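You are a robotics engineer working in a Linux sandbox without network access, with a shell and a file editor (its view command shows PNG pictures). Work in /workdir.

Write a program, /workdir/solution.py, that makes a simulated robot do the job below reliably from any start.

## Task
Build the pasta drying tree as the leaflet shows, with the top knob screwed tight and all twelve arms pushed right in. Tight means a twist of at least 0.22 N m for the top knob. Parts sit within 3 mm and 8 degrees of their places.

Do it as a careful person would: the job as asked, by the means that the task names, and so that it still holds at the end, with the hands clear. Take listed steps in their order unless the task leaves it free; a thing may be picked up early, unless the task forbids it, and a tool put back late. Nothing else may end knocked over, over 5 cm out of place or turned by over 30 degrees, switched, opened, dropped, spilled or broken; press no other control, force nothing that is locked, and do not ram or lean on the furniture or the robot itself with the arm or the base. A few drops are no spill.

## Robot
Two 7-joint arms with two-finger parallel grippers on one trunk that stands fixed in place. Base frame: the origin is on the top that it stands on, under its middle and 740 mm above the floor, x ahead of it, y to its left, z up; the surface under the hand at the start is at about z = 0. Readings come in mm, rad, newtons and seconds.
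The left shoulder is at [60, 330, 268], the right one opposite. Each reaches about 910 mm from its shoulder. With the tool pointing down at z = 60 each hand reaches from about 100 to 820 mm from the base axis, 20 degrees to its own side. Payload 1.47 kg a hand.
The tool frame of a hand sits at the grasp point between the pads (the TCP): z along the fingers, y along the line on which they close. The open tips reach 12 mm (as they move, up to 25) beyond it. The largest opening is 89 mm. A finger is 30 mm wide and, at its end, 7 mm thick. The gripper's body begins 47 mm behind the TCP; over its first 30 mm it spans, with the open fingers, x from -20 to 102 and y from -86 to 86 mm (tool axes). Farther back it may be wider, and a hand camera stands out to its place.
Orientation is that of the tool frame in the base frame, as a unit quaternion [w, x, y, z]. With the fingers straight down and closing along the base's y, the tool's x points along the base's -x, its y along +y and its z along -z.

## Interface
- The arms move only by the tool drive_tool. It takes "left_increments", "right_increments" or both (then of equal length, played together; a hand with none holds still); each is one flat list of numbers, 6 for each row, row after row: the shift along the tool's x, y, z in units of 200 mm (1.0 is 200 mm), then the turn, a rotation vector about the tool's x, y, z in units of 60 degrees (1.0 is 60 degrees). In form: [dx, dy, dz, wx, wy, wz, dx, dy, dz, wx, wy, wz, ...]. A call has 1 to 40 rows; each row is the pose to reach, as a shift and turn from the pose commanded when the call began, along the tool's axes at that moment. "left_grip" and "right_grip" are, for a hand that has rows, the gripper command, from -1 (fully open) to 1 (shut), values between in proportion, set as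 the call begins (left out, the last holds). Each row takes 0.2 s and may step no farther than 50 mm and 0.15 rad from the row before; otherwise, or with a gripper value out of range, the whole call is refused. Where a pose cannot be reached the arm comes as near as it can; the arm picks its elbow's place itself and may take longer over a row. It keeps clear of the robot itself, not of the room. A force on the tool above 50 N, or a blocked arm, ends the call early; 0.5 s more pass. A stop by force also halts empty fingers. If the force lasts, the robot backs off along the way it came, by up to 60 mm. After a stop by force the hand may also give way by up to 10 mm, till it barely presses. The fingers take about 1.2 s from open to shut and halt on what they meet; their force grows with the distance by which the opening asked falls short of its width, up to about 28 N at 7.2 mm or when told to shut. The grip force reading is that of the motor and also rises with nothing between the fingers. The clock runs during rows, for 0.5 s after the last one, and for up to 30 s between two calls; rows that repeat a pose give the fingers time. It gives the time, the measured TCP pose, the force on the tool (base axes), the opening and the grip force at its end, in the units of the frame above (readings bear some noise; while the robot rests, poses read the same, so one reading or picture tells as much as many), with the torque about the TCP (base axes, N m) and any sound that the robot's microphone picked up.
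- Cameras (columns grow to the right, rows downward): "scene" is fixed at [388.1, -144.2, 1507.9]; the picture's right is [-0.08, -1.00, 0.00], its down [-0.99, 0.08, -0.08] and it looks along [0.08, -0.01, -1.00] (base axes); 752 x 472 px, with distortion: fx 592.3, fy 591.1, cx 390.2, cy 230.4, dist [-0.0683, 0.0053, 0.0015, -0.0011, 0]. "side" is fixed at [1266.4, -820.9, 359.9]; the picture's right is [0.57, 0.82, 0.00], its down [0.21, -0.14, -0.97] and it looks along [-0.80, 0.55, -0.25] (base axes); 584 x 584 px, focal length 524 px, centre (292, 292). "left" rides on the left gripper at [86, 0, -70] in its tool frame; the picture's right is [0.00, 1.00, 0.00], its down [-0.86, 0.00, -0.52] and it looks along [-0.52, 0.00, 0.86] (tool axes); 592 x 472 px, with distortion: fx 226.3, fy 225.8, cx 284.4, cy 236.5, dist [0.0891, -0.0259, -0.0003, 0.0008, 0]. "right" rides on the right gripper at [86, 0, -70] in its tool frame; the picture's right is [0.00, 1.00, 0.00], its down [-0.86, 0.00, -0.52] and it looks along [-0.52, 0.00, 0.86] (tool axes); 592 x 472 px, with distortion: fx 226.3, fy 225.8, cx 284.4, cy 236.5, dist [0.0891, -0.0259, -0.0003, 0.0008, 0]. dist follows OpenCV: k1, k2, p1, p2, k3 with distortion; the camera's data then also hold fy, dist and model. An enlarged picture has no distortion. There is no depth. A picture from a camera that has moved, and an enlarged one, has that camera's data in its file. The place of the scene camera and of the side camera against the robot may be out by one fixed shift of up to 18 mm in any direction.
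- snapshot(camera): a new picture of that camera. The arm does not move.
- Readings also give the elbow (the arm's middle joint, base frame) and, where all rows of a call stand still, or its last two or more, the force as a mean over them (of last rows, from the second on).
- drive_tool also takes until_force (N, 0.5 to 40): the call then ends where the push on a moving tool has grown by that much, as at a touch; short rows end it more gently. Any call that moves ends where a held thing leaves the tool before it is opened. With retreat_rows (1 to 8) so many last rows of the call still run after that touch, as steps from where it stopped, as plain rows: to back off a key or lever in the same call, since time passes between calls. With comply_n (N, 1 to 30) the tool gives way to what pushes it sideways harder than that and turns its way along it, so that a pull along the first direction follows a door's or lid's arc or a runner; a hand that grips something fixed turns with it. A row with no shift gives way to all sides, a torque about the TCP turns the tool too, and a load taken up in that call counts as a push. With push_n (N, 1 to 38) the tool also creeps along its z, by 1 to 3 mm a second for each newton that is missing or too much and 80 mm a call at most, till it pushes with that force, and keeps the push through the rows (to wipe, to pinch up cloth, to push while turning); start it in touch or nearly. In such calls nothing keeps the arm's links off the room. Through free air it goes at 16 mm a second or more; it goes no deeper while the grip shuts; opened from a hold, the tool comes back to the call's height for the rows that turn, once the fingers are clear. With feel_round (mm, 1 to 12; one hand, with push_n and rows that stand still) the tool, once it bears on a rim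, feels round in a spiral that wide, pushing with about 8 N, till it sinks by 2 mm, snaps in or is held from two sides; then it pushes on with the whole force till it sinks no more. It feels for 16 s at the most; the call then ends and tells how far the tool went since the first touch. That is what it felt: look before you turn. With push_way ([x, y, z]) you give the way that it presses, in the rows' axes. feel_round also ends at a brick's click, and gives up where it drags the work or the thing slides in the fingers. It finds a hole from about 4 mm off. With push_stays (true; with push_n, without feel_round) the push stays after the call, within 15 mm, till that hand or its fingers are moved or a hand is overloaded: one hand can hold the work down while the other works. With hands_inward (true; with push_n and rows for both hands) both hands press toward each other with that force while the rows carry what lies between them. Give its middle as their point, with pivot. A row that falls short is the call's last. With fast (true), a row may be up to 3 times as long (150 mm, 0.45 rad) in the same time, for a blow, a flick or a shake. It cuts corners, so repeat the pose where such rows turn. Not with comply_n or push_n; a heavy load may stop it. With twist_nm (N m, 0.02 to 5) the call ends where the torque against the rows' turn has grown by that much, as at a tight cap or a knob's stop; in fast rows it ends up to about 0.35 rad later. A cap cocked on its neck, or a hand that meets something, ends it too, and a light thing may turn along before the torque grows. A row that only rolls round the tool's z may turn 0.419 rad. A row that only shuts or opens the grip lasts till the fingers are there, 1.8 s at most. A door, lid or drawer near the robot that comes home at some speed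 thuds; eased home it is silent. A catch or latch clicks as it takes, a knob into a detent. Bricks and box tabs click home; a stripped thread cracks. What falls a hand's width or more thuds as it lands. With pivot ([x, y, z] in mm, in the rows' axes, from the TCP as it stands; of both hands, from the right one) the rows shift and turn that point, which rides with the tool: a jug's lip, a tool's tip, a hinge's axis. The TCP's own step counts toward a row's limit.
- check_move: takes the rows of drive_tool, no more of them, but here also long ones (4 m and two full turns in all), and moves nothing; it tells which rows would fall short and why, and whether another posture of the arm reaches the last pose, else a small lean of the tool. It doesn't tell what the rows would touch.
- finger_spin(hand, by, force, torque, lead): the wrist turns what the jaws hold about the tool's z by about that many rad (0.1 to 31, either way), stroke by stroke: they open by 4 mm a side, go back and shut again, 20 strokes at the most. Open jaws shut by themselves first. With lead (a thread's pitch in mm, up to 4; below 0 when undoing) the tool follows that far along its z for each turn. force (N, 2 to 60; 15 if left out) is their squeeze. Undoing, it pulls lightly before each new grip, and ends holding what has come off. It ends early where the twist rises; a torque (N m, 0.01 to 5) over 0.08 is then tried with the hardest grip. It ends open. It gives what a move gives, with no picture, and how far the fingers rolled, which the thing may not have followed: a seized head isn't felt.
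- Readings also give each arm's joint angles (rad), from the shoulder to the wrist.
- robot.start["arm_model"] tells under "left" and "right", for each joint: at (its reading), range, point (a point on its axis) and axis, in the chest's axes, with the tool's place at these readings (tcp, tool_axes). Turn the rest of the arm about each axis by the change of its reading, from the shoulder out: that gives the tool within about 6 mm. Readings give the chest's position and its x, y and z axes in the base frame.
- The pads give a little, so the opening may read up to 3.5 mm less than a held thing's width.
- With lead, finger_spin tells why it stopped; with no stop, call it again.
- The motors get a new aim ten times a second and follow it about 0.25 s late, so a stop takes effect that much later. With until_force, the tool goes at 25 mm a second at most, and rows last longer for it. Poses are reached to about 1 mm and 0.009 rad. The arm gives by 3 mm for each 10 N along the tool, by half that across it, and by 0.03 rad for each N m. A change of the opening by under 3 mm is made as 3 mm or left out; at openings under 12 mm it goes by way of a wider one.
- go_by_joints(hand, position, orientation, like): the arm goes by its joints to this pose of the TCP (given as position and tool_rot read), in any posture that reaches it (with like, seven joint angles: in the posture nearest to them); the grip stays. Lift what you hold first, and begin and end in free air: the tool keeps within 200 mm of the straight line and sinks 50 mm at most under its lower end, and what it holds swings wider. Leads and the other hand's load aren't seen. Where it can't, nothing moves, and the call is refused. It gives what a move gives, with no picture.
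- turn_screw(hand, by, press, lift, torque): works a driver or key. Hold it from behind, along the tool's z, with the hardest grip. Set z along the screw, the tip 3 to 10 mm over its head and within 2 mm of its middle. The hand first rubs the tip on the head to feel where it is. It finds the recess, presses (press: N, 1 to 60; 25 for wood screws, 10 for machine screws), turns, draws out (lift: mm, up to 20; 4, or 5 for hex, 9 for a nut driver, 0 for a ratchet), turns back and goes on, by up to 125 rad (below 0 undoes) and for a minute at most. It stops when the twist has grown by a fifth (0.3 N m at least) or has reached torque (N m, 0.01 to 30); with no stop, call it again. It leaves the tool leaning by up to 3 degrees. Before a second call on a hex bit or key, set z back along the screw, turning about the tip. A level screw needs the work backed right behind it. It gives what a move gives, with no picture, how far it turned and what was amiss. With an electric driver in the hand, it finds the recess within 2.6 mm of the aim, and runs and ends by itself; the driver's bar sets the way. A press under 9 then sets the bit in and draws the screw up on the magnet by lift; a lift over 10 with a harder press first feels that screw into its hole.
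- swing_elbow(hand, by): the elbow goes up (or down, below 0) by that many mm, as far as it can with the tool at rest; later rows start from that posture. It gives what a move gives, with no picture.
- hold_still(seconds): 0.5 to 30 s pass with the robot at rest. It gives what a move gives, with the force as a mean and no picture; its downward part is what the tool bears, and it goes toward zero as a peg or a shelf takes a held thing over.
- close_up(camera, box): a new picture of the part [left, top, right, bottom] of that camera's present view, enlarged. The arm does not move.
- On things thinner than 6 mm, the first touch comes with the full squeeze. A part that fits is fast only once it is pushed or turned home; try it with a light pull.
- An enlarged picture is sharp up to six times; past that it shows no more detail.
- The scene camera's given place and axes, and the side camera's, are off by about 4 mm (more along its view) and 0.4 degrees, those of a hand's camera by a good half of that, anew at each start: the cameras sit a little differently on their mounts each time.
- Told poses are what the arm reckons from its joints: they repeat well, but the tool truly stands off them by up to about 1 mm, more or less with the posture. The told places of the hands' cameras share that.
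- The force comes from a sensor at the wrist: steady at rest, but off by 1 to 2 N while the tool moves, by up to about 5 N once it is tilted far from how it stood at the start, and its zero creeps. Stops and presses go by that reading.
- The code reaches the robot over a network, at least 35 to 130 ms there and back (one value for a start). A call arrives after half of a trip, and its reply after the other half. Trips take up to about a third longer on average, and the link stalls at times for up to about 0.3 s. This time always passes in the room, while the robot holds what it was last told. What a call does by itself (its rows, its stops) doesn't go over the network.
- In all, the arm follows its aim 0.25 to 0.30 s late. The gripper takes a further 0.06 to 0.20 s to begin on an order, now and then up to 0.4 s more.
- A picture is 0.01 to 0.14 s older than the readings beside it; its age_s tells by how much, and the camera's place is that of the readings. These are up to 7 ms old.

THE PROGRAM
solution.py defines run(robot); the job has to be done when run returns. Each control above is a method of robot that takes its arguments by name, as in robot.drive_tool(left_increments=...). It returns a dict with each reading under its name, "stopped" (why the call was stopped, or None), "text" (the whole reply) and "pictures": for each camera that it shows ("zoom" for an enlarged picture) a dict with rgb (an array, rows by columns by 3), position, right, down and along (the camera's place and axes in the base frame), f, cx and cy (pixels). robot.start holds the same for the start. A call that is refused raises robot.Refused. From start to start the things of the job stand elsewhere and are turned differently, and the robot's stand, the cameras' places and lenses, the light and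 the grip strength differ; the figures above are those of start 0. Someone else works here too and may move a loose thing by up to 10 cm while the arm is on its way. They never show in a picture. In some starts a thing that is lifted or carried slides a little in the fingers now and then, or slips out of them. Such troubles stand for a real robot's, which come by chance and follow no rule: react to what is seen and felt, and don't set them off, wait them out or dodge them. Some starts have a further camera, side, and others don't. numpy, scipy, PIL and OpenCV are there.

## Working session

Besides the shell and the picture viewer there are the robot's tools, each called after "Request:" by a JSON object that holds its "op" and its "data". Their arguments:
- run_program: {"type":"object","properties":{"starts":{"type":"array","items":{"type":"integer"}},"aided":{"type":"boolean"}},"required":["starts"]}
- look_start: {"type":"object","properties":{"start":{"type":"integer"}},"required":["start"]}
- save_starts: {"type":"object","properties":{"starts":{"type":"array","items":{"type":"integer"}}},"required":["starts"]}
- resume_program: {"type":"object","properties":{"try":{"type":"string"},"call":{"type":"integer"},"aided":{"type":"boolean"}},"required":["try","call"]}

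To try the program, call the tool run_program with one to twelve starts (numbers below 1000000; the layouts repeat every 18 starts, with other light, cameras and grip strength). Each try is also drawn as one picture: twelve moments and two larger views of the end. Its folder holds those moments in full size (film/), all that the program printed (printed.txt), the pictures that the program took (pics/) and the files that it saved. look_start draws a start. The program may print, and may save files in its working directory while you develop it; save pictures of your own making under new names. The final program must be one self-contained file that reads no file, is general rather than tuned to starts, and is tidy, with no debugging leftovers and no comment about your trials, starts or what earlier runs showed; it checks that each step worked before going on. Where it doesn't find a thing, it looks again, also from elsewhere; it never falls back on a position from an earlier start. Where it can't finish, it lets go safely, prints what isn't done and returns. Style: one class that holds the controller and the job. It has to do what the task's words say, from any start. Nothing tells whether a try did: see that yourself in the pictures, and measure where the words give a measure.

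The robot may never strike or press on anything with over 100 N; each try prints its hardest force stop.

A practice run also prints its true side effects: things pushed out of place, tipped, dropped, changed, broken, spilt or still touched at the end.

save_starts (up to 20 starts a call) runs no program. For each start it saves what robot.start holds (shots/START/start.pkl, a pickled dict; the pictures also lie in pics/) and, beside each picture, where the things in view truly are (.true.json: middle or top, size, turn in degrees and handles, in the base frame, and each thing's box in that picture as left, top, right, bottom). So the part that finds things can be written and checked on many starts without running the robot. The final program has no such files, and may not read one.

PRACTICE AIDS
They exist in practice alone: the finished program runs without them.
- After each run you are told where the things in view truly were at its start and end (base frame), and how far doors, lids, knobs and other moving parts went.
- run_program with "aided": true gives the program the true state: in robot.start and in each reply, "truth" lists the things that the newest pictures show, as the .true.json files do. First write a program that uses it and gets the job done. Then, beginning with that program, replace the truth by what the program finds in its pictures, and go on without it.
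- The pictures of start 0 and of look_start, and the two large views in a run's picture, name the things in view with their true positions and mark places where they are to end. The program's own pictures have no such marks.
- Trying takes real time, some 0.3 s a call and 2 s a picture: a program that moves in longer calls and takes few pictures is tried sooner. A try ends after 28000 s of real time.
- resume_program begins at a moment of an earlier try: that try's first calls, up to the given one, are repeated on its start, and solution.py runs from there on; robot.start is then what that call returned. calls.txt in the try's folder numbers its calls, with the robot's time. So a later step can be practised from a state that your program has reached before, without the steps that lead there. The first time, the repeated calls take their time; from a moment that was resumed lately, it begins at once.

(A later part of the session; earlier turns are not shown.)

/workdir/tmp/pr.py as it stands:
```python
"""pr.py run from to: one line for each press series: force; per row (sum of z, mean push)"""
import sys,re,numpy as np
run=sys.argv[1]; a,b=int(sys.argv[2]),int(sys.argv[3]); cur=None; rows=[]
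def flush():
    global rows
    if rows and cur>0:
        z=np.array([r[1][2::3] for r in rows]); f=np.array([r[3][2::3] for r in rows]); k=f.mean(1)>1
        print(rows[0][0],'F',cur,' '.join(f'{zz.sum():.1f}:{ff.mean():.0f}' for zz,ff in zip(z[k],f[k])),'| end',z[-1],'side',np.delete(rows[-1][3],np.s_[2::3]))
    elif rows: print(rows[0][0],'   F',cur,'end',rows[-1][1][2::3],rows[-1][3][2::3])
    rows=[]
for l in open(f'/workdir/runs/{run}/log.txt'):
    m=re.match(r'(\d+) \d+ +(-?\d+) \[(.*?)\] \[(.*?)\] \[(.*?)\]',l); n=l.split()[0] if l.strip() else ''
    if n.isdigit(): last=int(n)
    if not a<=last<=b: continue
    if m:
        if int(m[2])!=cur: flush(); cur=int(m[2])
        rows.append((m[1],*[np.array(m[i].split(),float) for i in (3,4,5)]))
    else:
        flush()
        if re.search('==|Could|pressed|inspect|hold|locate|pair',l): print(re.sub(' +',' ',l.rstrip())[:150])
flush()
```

View /workdir/tmp/m.png

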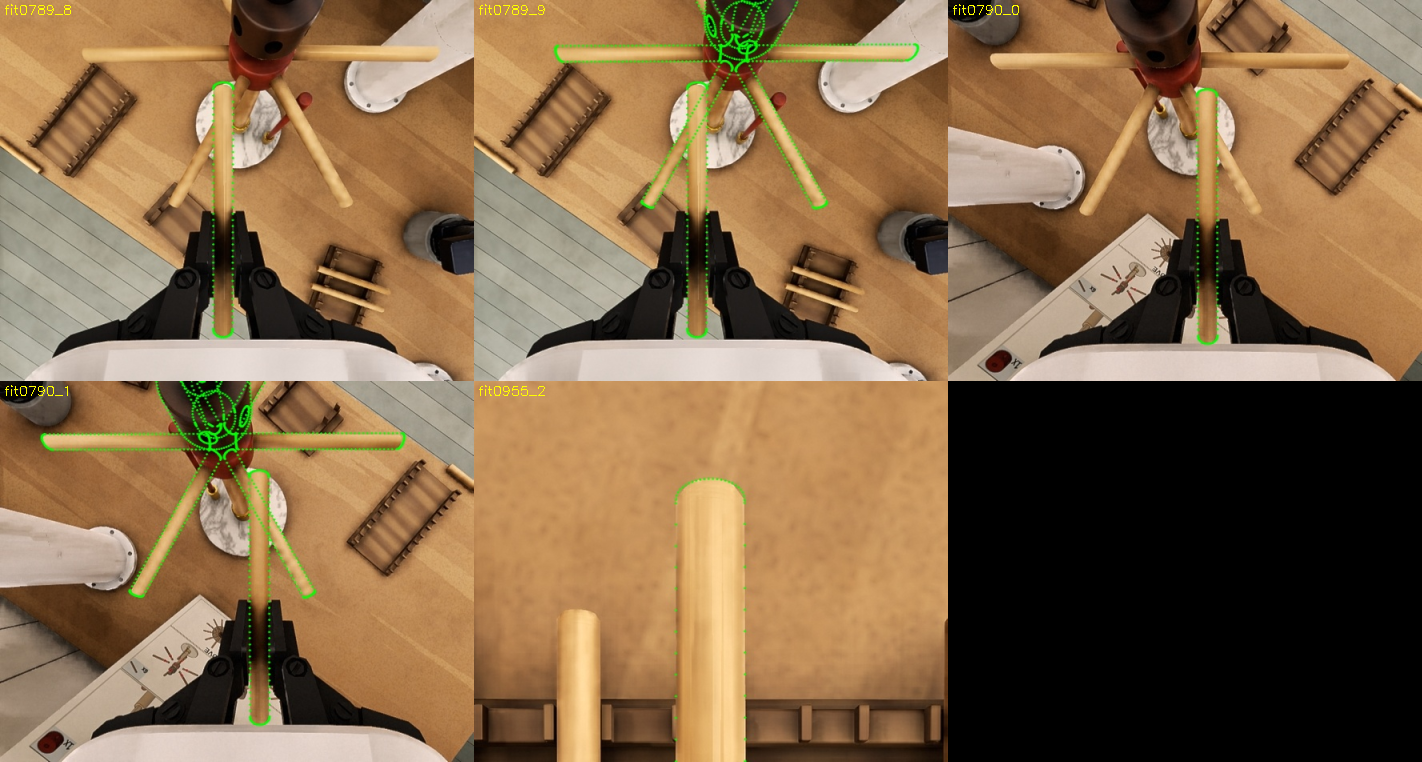

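```bash
cd /workdir; python3 tmp/pr.py 028_start85 730 860 | cut -c1-220;  echo; python3 tmp/pr.py 028_start87 285 420 | cut -c1-220; echo; python3 tmp/pr.py 028_start75 975 1040 | cut -c1-220; echo;  python3 tmp/pr.py 028_start76 514 620 | cut -c1-220; echo;  python3 tmp/pr.py 028_start80 826 950 | cut -c1-220
```

```text
730    F -3 end [43.8 21.7] [-0.3 -2.7]
732 F 18 43.6:2 43.5:3 43.7:7 43.7:12 43.6:16 43.8:18 | end [26.2 17.6] side [ 1.2  0.1  1.9 -2.2]
751    F -3 end [40.6 20.6] [ 0.3 -2.4]
763 F 18 43.1:4 43.2:7 36.8:4 36.7:8 36.8:12 35.0:15 33.5:15 30.4:16 29.2:16 27.9:17 | end [15.2 12.7] side [-1.2 -2.8 -0.6 -0.3]
788    F -3 end [13.8 13.7] [-4.3 -2.7]
791 F 30 27.8:4 27.8:8 27.5:11 27.5:16 27.6:19 27.3:23 27.1:26 26.1:28 23.3:28 | end [14.2  9.1] side [1.3 0.5 1.6 2. ]
802    F 0 end [11.4 11.7] [-1.  -0.8]
814 1087 locate left [-0.56 0.94 -1.15] [ 0.3 0.03 -0.11] [0.88 0.52 0.85 0.58 0.76]
814 1087 inspect left [13.59 -0.93 -0.09] [0.93 0.85 0.82 0.85]
814 1087 locate right [ 0.42 -0.8 -0.94] [-0.51 0.04 -0.38] [0.83 0.41 0.78 0.48 0.45]
814 1087 inspect right [20.67 -2.24 -0.31] [0.89 0.77 0.78 0.15]
817 F 4 -2.0:3 -2.3:5 | end [-1.3 -1. ] side [-0.1 -0.1  0.  -0.4]
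822 F 37 31.8:4 31.7:8 31.4:11 31.6:15 31.3:20 30.9:24 30.4:28 27.4:29 26.8:33 25.8:36 25.4:36 22.9:36 22.7:37 | end [10.5 12.2] side [-0.1 -0.2  0.   0.2]
834 1109 pressed [10.51 12.22] 22.73 [37.2 37.4]
834    F 0 end [ 9.4 15.3] [-0.4 -0. ]
842 1118 == push in 6 arms cpu 55 real 1961 mem 347
849 1126 pair 6 -61 1.39

285 504 hold left arm 0.95 0.98 [ 0.54 -0.01 1.18 0.02 -1.1 -0. ] tip [-0.69 -0.04 2.69]
285 504 locate left [ 1.08 -1.16 -0.25] [-0.13 -0.17 -3.27] [0.97 0.95]
286 504 hold right arm 0.77 0.8 [ 0.39 -0.56 2.6 -1.18 -0.6 0. ] tip [-0.26 0.72 3.45]
286 504 locate right [ 0.02 -0.34 -0.24] [-0.14 0.12 -3.37] [0.98 0.77]
289 F 18 52.5:4 52.6:9 52.6:11 52.5:14 51.5:16 49.2:17 47.9:17 47.5:17 46.8:17 46.2:17 44.7:17 44.4:17 43.7:17 43.1:18 | end [26.  17.1] side [-0.2 -1.1 -0.1  2.6]
306    F -3 end [40.  20.5] [ 0.  -3.2]
319 F 18 43.3:4 43.3:9 43.2:11 42.9:14 42.8:16 42.6:18 | end [25.  17.6] side [0.8 3.  0.7 2.1]
341    F -3 end [39.2 20. ] [-0.2 -2.3]
353 F 18 36.2:5 36.2:9 36.3:12 36.3:15 34.8:16 33.2:16 31.0:16 30.1:17 29.4:17 28.7:17 27.4:17 | end [13.7 13.7] side [-0.6 -2.6  0.3  1.5]
379    F -3 end [13.  14.1] [-2.4 -2.5]
383 F 30 27.4:5 27.4:8 27.3:10 27.2:14 26.5:17 26.4:20 26.4:23 26.1:27 24.9:28 23.0:28 | end [11. 12.] side [ 0.3 -0.9  0.3  1.6]
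395    F 0 end [10.5 12.4] [-0.8 -1. ]
408 634 locate left [ 0.91 0.21 -0.12] [ 0.22 -0.11 -0. ] [0.84]
408 634 inspect left [13. -1.15 0.36] [0.91 0.89 0.8 0.9 ]
408 634 locate right [-0.55 0.99 -0.25] [ 0.18 0.06 -0. ] [0.88]
408 634 inspect right [13.51 1.97 -0.07] [0.89 0.89 0.66 0.5 ]
411 F 4 -2.9:3 -3.0:4 | end [-1.5 -1.5] side [ 0.3 -0.2 -0.  -0.1]
416 F 37 23.9:4 23.6:8 23.0:12 22.9:15 22.8:19 | end [11.  11.8] side [ 0.1 -0.3  0.1 -0.9]

975 F 18 42.3:2 42.1:7 42.1:10 42.0:15 42.1:19 | end [17.4 24.7] side [1.7 3.4 1.6 0. ]
988    F -3 end [20.6 39.5] [-2.2 -0.1]
1001 F 18 27.9:1 | end [12.7 15.2] side [-1.   1.  -1.   1.1]
1016    F -3 end [20.5 29.5] [-2.7 -0.1]
1027 F 18 42.1:1 41.8:3 41.7:8 41.6:13 | end [17.8 23.8] side [ 1.4  2.1  1.2 -2.1]

514 784 hold left arm 0.82 0.95 [-0.77 0.08 2.12 0.75 -0.73 -0. ] tip [-1.56 -0.74 3.15]
514 784 locate left [ 0.45 -0.07 -0.49] [-0.81 0.06 0.5 ] [0.9 0.91 0. 0.83]
515 784 hold right arm 0.67 0.92 [-0.15 0.2 2.01 0.13 -0.32 -0. ] tip [-0.5 0.06 2.46] SLID
515 784 locate right [ 0. 0.04 -0.28] [-0.36 0.2 -0.89] [0.94 0. 0.94 0.92]
518 F 18 58.8:2 58.4:5 58.7:8 58.6:11 58.4:15 58.6:17 58.2:18 | end [32.4 25.8] side [-0.1  1.2 -0.1 -0.6]
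526    F -3 end [43.4 39.2] [ 0.3 -0.3]
538 F 18 54.2:1 52.6:2 52.6:4 52.4:8 52.2:11 48.8:11 45.5:12 43.4:13 43.0:15 42.9:18 42.8:18 | end [28.9 13.9] side [ 0.2  1.4 -0.2 -0.8]
551    F -3 end [43.  18.6] [-0.1 -2.8]
565 F 18 37.0:3 36.9:8 36.3:11 36.6:14 36.4:17 36.4:18 | end [21.9 14.5] side [ 0.7  0.9  0.7 -0.2]
587    F -3 end [20.4 16.2] [-3.3 -3.5]
591 F 30 36.6:1 36.6:4 36.5:7 36.4:9 36.4:13 36.3:16 36.2:20 36.1:23 35.8:26 | end [24.1 11.7] side [ 0.3 -1.3  0.9  0.8]
603    F 0 end [20.1 15.3] [ 0.8 -0. ]
615 882 locate left [ 0.41 -0.58 -0.69] [-0.81 -0.22 -1.24] [0.88 0.93 0.46]
615 882 inspect left [22.27 -0.08 1.56] [0.84 0.83 0.92 0.8 ]
615 882 locate right [-0.17 -0.12 -0.51] [ 0.17 0.01 -2.29] [0.84 0.93 0.92]
615 882 inspect right [13. -0.62 1.28] [0.92 0.82 0.93 0.85]
618 F 4  | end [2.7 3.6] side [ 0.1  0.1  0.  -0.2]

826 1188 hold left arm 0.87 0.91 [ 0.04 0.02 0.14 -0.24 -0.72 -0. ] tip [-0.69 0.26 1.01]
826 1188 locate left [ 0.14 -0.53 -0.97] [ 0.66 -0.48 0.91] [0.87 0.77 0.5 0.67 0. 0.83 0.25 0.87]
827 1188 hold right arm 0.93 0.93 [ 0.68 -0.09 0.27 -0.07 -1.72 -0. ] tip [-1.03 -0.02 2.36]
827 1188 locate right [-0.23 0.4 -0.88] [-0.44 0.22 0.46] [0.83 0.49 0.77 0.2 0.83 0. 0.45 0.93]
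830 F 18 52.5:3 52.5:9 52.2:12 48.8:13 45.6:13 43.3:15 43.2:17 43.5:18 | end [23.4 20.1] side [-0.2  1.7 -0.2 -1. ]
841    F -3 end [36.4 22.5] [-0.  -2.9]
852 F 18 43.4:2 43.3:7 43.1:12 43.0:15 42.8:19 | end [23.  19.8] side [ 0.   2.1 -0.  -1.4]
867    F -3 end [37.  21.9] [ 0.  -2.3]
878 F 18 40.4:1 39.7:2 36.9:4 36.6:8 36.6:14 34.5:15 32.4:17 32.0:18 | end [16. 16.] side [ 0.2  1.8 -0.3 -2.6]
898    F -3 end [19.2 13.1] [-4.6 -4. ]
901 F 30 32.6:3 32.3:7 32.3:12 32.2:16 32.0:18 31.7:21 31.6:24 31.0:27 29.7:28 27.5:27 25.2:28 23.1:27 | end [14.2  8.9] side [0.3 0.1 0.1 2.9]
915    F 0 end [14.5  7.9] [-0.8 -1.5]
928 1290 locate left [ 0.27 -0.05 -0.53] [ 0.34 -0.19 -1.72] [0.92 0.47 0.64 0.72 0.45 0.63 0.1 ]
928 1290 inspect left [15.35 -0.27 2.23] [0.92 0.88 0.95 0.78]
928 1290 locate right [ 0.07 0.27 -0.73] [-0.3 0.38 -2.17] [0.85 0.32 0.85 0.65 0.9 0.7 0.68]
928 1290 inspect right [13.11 -0.22 2.49] [0.68 0.91 0.8 0.63]
931 F 4 -2.8:4 | end [-1.8 -1. ] side [ 0.  -0.  -0.1 -0.1]
936 F 37 25.8:4 25.3:8 25.4:12 23.8:15 23.0:18 22.9:23 22.9:27 22.9:32 22.8:36 23.0:37 | end [ 9.9 13.1] side [-0.3 -0.1  0.4  0.1]
945 1309 pressed [ 9.87 13.06] 22.93 [37.48 37.25]
945    F 0 end [12.1 12. ] [0.6 0.6]
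```

```bash
cd /workdir; wc -l src/*; cat src/g_arms.py
```

```text
    38 src/a_head.py
   168 src/b_geom.py
    59 src/b_parts.py
   158 src/c_find.py
    73 src/c_room.py
   146 src/c_vision.py
   339 src/d_robot.py
   233 src/e_see.py
   463 src/f_job.py
   291 src/g_arms.py
    68 src/h_main.py
    31 src/t_survey.py
    85 src/z_dev.py
  2152 total

    # ----- the arms

    def choose_arm(self, hand):
        """The taker, the arm, the grip and its awkwardness for the next arm that a hand is to get, or None.

        Each hand uses the arms on its own side, and first those that the tree will overhang."""
        def farness(part):
            return np.subtract(*(np.linalg.norm(middle(*part[:2]) - SHOULDER[h]) for h in (hand, OTHER[hand])))

        share = sum(hole not in self.arms or hole + 6 not in self.arms for hole in range(6))
        least, choice = np.inf, None
        for rank, part in enumerate(sorted((part for part in self.loose if part[0] == 'arm'), key=farness)):
            for taker, awkward in product(HANDS, (False, True)[not racked(part[1]):]):
                toil = (rank / 4 + 25 * (rank >= share) + 20 * max(0, .8 - part[2]) - self.crowding(middle(*part[:2]))
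                        + 8 * (taker != hand) + 99 * bool(self.held[taker]) + (12 if self.slots else 40) * (awkward or taker != hand))
                if toil < least:
                    cost, grip = self.best_grip(taker, part, awkward)
                    if cost + toil < least:
                        least, choice = cost + toil, (taker, part, grip, awkward)
        self.log('choose_arm', hand, least, (choice[0], middle(*choice[1][:2]), choice[3]) if choice else [(middle(*p[:2]).round(), p[2]) for p in self.loose])  #D
        return choice

    def fetch_arm(self, hand):
        """Takes an arm out of a rack. One that lies elsewhere or out of this hand's reach is first brought to a rack."""
        for _ in range(7):
            choice = self.choose_arm(hand)
            if choice is None:
                self.forget(*(part for part in self.loose if part[0] == 'arm'))
                self.suspect(self.tree[:3, 3], 500)
                break
            taker, guess, grip, awkward = choice
            if self.held[taker]:
                self.put_away(taker, hand)
                continue
            part = self.hover(taker, guess, grip)
            if racked(part[1]) == racked(guess[1]):
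                self.take(taker, part, awkward)
                if awkward or taker != hand:
                    self.put_away(taker, hand)
                if racked(part[1]):
                    self.slots.append(level(middle(*part[:2]) * (1, 1, 0) + 22 * UP, part[1][:3, 2] * (1, 1, 0)) @ shift(z=-75))
                if self.held[hand]:
                    return
        raise RuntimeError(f'the {hand} hand did not get an arm')

    def plan_pair(self, tree, hole, samples=90):
        """The cost and the postures for both hands to fill a pair of holes."""
        things = envelope(tree, 2 - hole % 2)
        stages = [shift(0, up, out) @ ARM_GRIP for up, out in ((70, 45), (0, HOME), (28, 105))] + [shift(z=HOME) @ END_PUSH]
        found = []
        for hand, end in pair(hole).items():
            poses = [tree @ hole_frame(end) @ T for T in stages]
            cost, ways = self.distinct(hand, *self.postures(hand, poses, things, samples=samples, width=24), 14, .02)
            if not len(cost):
                return np.inf, None
            centres, radii = (part[..., 7:len(ARM_BALLS), :] for part in np.split(
                np.array([[self.as_capsules(hand, q)[:, 3:] for q in way] for way in ways]), [3], axis=3))
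            found.append((cost, ways, centres, radii[0, 0, :, 0]))
        (cost_l, ways_l, centres_l, radii_l), (cost_r, ways_r, centres_r, radii_r) = found
        apart = np.linalg.norm(centres_l[:, None, :, :, None] - centres_r[None, :, :, None], axis=-1)
        gap = (apart - radii_l[:, None] - radii_r).min((2, 3, 4))
        cost = np.where(gap > 25, np.maximum(cost_l[:, None], cost_r) + (np.maximum(0, 60 - gap) / 18) ** 2, np.inf)
        i, j = np.unravel_index(np.argmin(cost), cost.shape)
        return cost[i, j], {'left': ways_l[i], 'right': ways_r[j]}

    def facing_costs(self, site):
        """The cost of filling a pair of holes at a site, for each of the facings; it counts their neighbours in."""
        costs = np.minimum([self.plan_pair(shift(*site) @ turn(z=facing), 0, 45)[0] for facing in FACINGS], 30)
        return .8 * costs + .2 * ndimage.maximum_filter1d(costs, 3, mode='constant', cval=30)

    def open_holes(self):
        """The holes of the pairs that are not done: those of the lower hub as long as it has any."""
        holes = [hole for hole in range(12) if not all(self.arms.get(end) for end in pair(hole).values())]
        return [hole for hole in holes if hole % 2] or holes

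    def choose_pair(self):
        """The right hand's hole of the pair to be filled next. Turns the tree if no pair is handy."""
        def ease(hole, angle=0.):
            return np.interp(wrap(bearing(self.tree[:3, 0]) + angle + hole * 30 * DEG), FACINGS, self.ease, 30, 30)

        if self.ease is None or self.setbacks > 1:
            self.ease = self.facing_costs(self.tree[:3, 3])
            self.log('ease', self.ease.round(1))  #D
        holes = self.open_holes()
        holes = [hole for hole in holes if any(end in self.arms for end in pair(hole).values())] or holes
        for _ in range(2):
            if min(map(ease, holes)) > self.ease.min() + 1:
                for hand in (hand for hand in HANDS if self.held[hand]):
                    self.put_away(hand, hand)
                self.turn_tree(min(np.arange(-90, 91, 5) * DEG, key=lambda angle: min(ease(hole, angle) for hole in holes) + abs(angle) / 3))
        best = min(holes, key=ease)
        self.log('pair', best, round(np.degrees(wrap(bearing(self.tree[:3, 0]) + best * 30 * DEG))), ease(best))  #D
        for hand, end in pair(best).items():
            if self.held[hand] and end in self.arms:
                self.put_away(hand, hand)
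        return best

    def locate_hub(self, hand, picture, hole):
        """The tree's frame as a picture of a hole's hub shows it, and how sure that is."""
        hub, holes = shift(z=hole_frame(hole)[2, 3]), range(hole % 2, 12, 2)
        shapes = [(self.stack(hub[2, 3] - 20, [h for h in holes if h not in self.arms]), inv(hub))]
        shapes += [(SHAPES['arm'], inv(hub) @ hole_frame(h) @ shift(z=HOME)) for h in self.arms if self.arms[h]]
        frame, share = self.locate(hand, picture, shapes, self.tree @ hub, [4, 4, .5, .01, .01, .07])
        return frame @ inv(hub), share

    def around_hole(self, hole, out):
        """Points that frame a hub and the line out of one of its holes."""
        return put(self.tree @ hole_frame(hole), [(x, y, z) for x in (-36, 36) for y in (-16, 16) for z in (-25, out)])

    def face_pair(self, hole):
        """Brings the hands to two opposite holes, with the empty ones open."""
        cost, ways = self.plan_pair(self.tree, hole)
        self.log('face', hole, cost)  #D
        if cost == np.inf or not any(self.enter(hand, ways[hand]) and self.travel(OTHER[hand], ways[OTHER[hand]][0])
                                     for hand in HANDS):
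            raise RuntimeError('the hands found no way to the tree')
        empty = [hand for hand in HANDS if not self.held[hand]]
        if empty:
            self.grip(empty, 38)

    def aim_pair(self, hole):
        """The frames of two opposite holes, as each hand's camera shows them. An empty hand takes hold of the arm there."""
        def viewpoint(hand, end):
            """A held arm is seen best beside the trunk, on the side away from the wand."""
            aside = np.copysign(35, -hole_frame(end)[0, 0])
            return self.tree @ hole_frame(end) @ (shift(aside, 20, 62) if self.held[hand] else shift(0, 45, 30)) @ ARM_GRIP

        for _ in range(3):
            self.go({hand: viewpoint(hand, end) for hand, end in pair(hole).items()}, 15)
            sights = {}
            for hand, end in pair(hole).items():
                points = self.around_hole(end, 190)
                picture = self.check_hold(hand, points) if self.held[hand] else self.picture(hand, points)
                sights[hand] = self.locate_hub(hand, picture, end)
            if self.settle(sights):
                break
        frames = {hand: sights[hand][0] @ hole_frame(end) for hand, end in pair(hole).items()}
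        self.go({hand: frames[hand] @ (shift(z=45) @ inv(self.held[hand][1]) if self.held[hand] else shift(0, 25, HOME) @ ARM_GRIP)
                 for hand in HANDS}, 15)
        sag = {hand: 0 if self.arms[end] else 6 for hand, end in pair(hole).items() if not self.held[hand]}
        if sag:
            self.go({hand: frames[hand] @ shift(0, -sag[hand], HOME) @ ARM_GRIP for hand in sag}, 5, until_force=5)
            self.tare(sag)
            self.grip(sag, 0, 1)
            self.move({hand: frames[hand] @ shift(z=HOME) @ ARM_GRIP for hand in sag}, 3)
        return frames

    def settle(self, sights):
        """Takes the mean of the tree's frames that the cameras tell, if they agree, else the surer one; tells which."""
        (worse, _), (better, _) = sorted(sights.values(), key=lambda sight: sight[1])
        apart = offset(inv(better) @ worse)
        agree = np.linalg.norm(apart[:3]) < 5 and abs(apart[5]) < 4 * DEG
        self.tree = better @ nudge(agree * apart / 2)
        self.tree[2, 3] = 0
        return agree

    def turn_tree(self, angle):
        """Turns the tree where it stands, by its upper hub, with the fingers over two empty holes."""
        def look():
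            self.tree = self.locate_hub(hand, self.picture(hand, put(self.tree, rim(100, False, 8)[0] + 260 * UP)), 0)[0]
            self.tree[2, 3] = 0

        slack, (width, wide, height) = np.copysign(WIND_UP, angle), GRIPS['walnut']
        stages = [shift(z=80)] + [turn(z=a) for a in np.linspace(0, angle + slack, 4)]
        grips = [downward(put(SEATS['walnut'], height * UP), (hole + 3) * 30 * DEG) for hole in range(0, 12, 2)
                 if not any(end in self.arms for end in pair(hole).values())]
        options = dict(things=self.standing()[:0], width=wide)
        cost, hand, grip = min(((self.effort(hand, [self.tree @ T @ grip for T in stages], **options), hand, grip)
                                for hand in HANDS for grip in grips), key=lambda option: option[0], default=(np.inf,) * 3)
        self.log('turn', np.degrees(angle), hand, cost)  #D
        if cost == np.inf:
            return
        sweep = [np.r_[put(self.tree, [240 * UP, 255 * UP]).ravel(), 170]]
        self.reach(hand, [self.tree @ T @ grip for T in stages], self.over_tree() + sweep, **options)
        self.move({hand: self.tree @ stages[0] @ grip}, width=wide, rest=2)
        look()
        self.move({hand: self.tree @ shift(z=50) @ grip})
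        if self.lower(hand, self.tree @ grip, 5):
            self.grip([hand], 0, 1)
        start, gripped = self.tool(hand), abs(self.opening(hand) - width) < 3.5
        if gripped:
            self.screw(hand, -angle - slack, rest=2)
            self.log('  torque', self.now[hand + '_torque'], self.force(hand))  #D
            self.screw(hand, slack, rest=1)
            self.log('  torque', self.now[hand + '_torque'], self.force(hand))  #D
            self.tree = self.tree @ turn(z=offset(self.tool(hand) @ inv(start))[5])
        self.grip([hand], wide, 1)
        self.rise([hand], 80, 15)
        look()
        if not gripped:
            raise RuntimeError(f'the {hand} hand did not get hold of the hub')

    def start_pair(self, hole):
        """Sticks the held arms into two opposite holes and presses them as far as the fingers' friction allows."""
        frames = self.aim_pair(hole)
        holds = {hand: inv(self.tool(hand)) @ frames[hand] @ shift(z=HOME) for hand in HANDS}
        # The camera is least sure of a tilt about the grip, so the tip feels for its hole that way.
        pivot = shift(z=100)
        for tilt in np.array([0, 1, -1, 2, -2]) * 2.3 * DEG:
            loose = [hand for hand in HANDS if self.held[hand]]
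            if loose:
                holds.update({hand: self.held[hand][1] @ pivot @ turn(x=tilt) @ inv(pivot) for hand in loose})
                self.go({hand: frames[hand] @ shift(z=33) @ inv(holds[hand]) for hand in loose}, 6)
                self.tare(loose)
                self.press(frames, holds, 18, 2 * HOME + 10 * len(loose) - 8)
                for (hand, end), pull in zip(pair(hole).items(), self.press(frames, holds, -3)[1]):
                    if hand in loose and pull < -1.2:
                        self.held[hand], self.arms[end] = None, False
        loose = [hand for hand in HANDS if self.held[hand]]
        if loose:
            self.move({hand: frames[hand] @ shift(z=48) @ inv(holds[hand]) for hand in loose}, 6)
        else:
            self.press(frames, holds, 30, 2 * HOME - 2)
            self.press(frames, holds, 0)
        if len(loose) < 2:
            self.grip([hand for hand in HANDS if hand not in loose], 38, 1)
        if loose:
            self.rise(HANDS, 75, 15)
            for hand in loose:
                self.put_away(hand, hand)
            raise RuntimeError('an arm did not go into its hole')

    def inspect_pair(self, hole):
        """Measures two opposite arms from two places each. Returns the holes' frames and the arms' poses."""
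        def placed(x):
            return frames[hand] @ shift(z=26) @ turn(x=x[1] + .02, y=x[2]) @ shift(z=x[0] - 11)

        pictures, sights, frames, poses = {hand: [] for hand in HANDS}, {}, {}, {}
        for up, out in ((28, 28), (28, 105)):
            self.go({hand: self.tree @ hole_frame(end) @ shift(0, up, out) @ ARM_GRIP for hand, end in pair(hole).items()}, 20)
            for hand, end in pair(hole).items():
                pictures[hand].append(self.picture(hand, self.around_hole(end, 185)))
        for hand, end in pair(hole).items():
            sights[hand] = self.locate_hub(hand, pictures[hand][0], end)
            frames[hand] = sights[hand][0] @ hole_frame(end)
            x, share = fit(lambda x: [(shape, T, picture) for picture in pictures[hand] for shape, T in (
                (SHAPES['arm'], placed(x)), (self.stack(200), sights[hand][0]))], [5, .045, .03])
            poses[hand] = placed(np.r_[np.clip(x[0], -2, 10), x[1:]])
            self.log('inspect', hand, offset(inv(frames[hand]) @ poses[hand])[2:5] * (1, 57.3, 57.3), share)  #D
            for picture in pictures[hand]:  #D
                self.draw(picture, [(SHAPES['arm'], poses[hand])])  #D
            if share[::2].mean() < .45:
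                del self.arms[end]
                self.suspect(put(frames[hand], 90 * UP), 200)
        self.settle(sights)
        if not all(end in self.arms for end in pair(hole).values()):
            self.rise(HANDS, 45)
            raise RuntimeError('an arm is missing from its hole')
        return frames, poses

    def push_pair(self, frames, poses):
        """Pushes two opposite arms by their outer ends, lifting them level first; tells whether they feel right in."""
        holds = dict.fromkeys(HANDS, inv(END_PUSH))
        self.go({hand: poses[hand] @ shift(0, 4, 28) @ END_PUSH for hand in HANDS}, 15, width=0)
        self.go({hand: poses[hand] @ shift(z=4) @ END_PUSH for hand in HANDS}, 8)
        self.tare(HANDS)
        self.press(poses, holds, 4, -12)
        self.move({hand: frames[hand] @ shift(z=(inv(frames[hand]) @ self.tool(hand) @ holds[hand])[2, 3]) @ END_PUSH
                   for hand in HANDS}, 3)
        radii, pushes = self.press(frames, holds, 37, 2 * HOME - 8)
        self.log('pressed', radii, radii.sum(), pushes)  #D
        self.press(frames, holds, 0)
        self.move({hand: frames[hand] @ shift(0, 5, 40) @ END_PUSH for hand in HANDS}, 10, 0)
        self.move({hand: frames[hand] @ shift(0, 40, 95) @ ARM_GRIP for hand in HANDS}, 15, 0, width=38)
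        return pushes.min() > 33 and abs(radii.sum() - 2 * HOME + 3.5) < 2.3

    def fit_pair(self):
        """Fills two opposite holes at once, so that the two pushes cancel and the tree stays standing."""
        missing = 12 - len(self.arms) - sum(map(bool, self.held.values()))
        if not self.search({'arm': missing}, 1):
            self.search({'arm': min(missing, 2)}, 8)
        hole = self.choose_pair()
        for hand, end in list(pair(hole).items()) * 2:
            if end not in self.arms and not self.held[hand]:
                self.fetch_arm(hand)
        if not all(self.held[hand] or end in self.arms for hand, end in pair(hole).items()):
            raise RuntimeError('the hands did not get an arm each')
        self.face_pair(hole)
        if any(self.held.values()):
            self.start_pair(hole)
        for pushes in range(3):
            frames, poses = self.inspect_pair(hole)
            home = pushes and all((inv(frames[hand]) @ poses[hand])[2, 3] < HOME + 1.4 for hand in HANDS)
            home = home or (pushes < 2 and self.push_pair(frames, poses))
            if home:
                break
        self.rise(HANDS, 45)
        if not home:
            raise RuntimeError('two arms are not right in')
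        self.arms.update(dict.fromkeys(pair(hole).values(), True))
```

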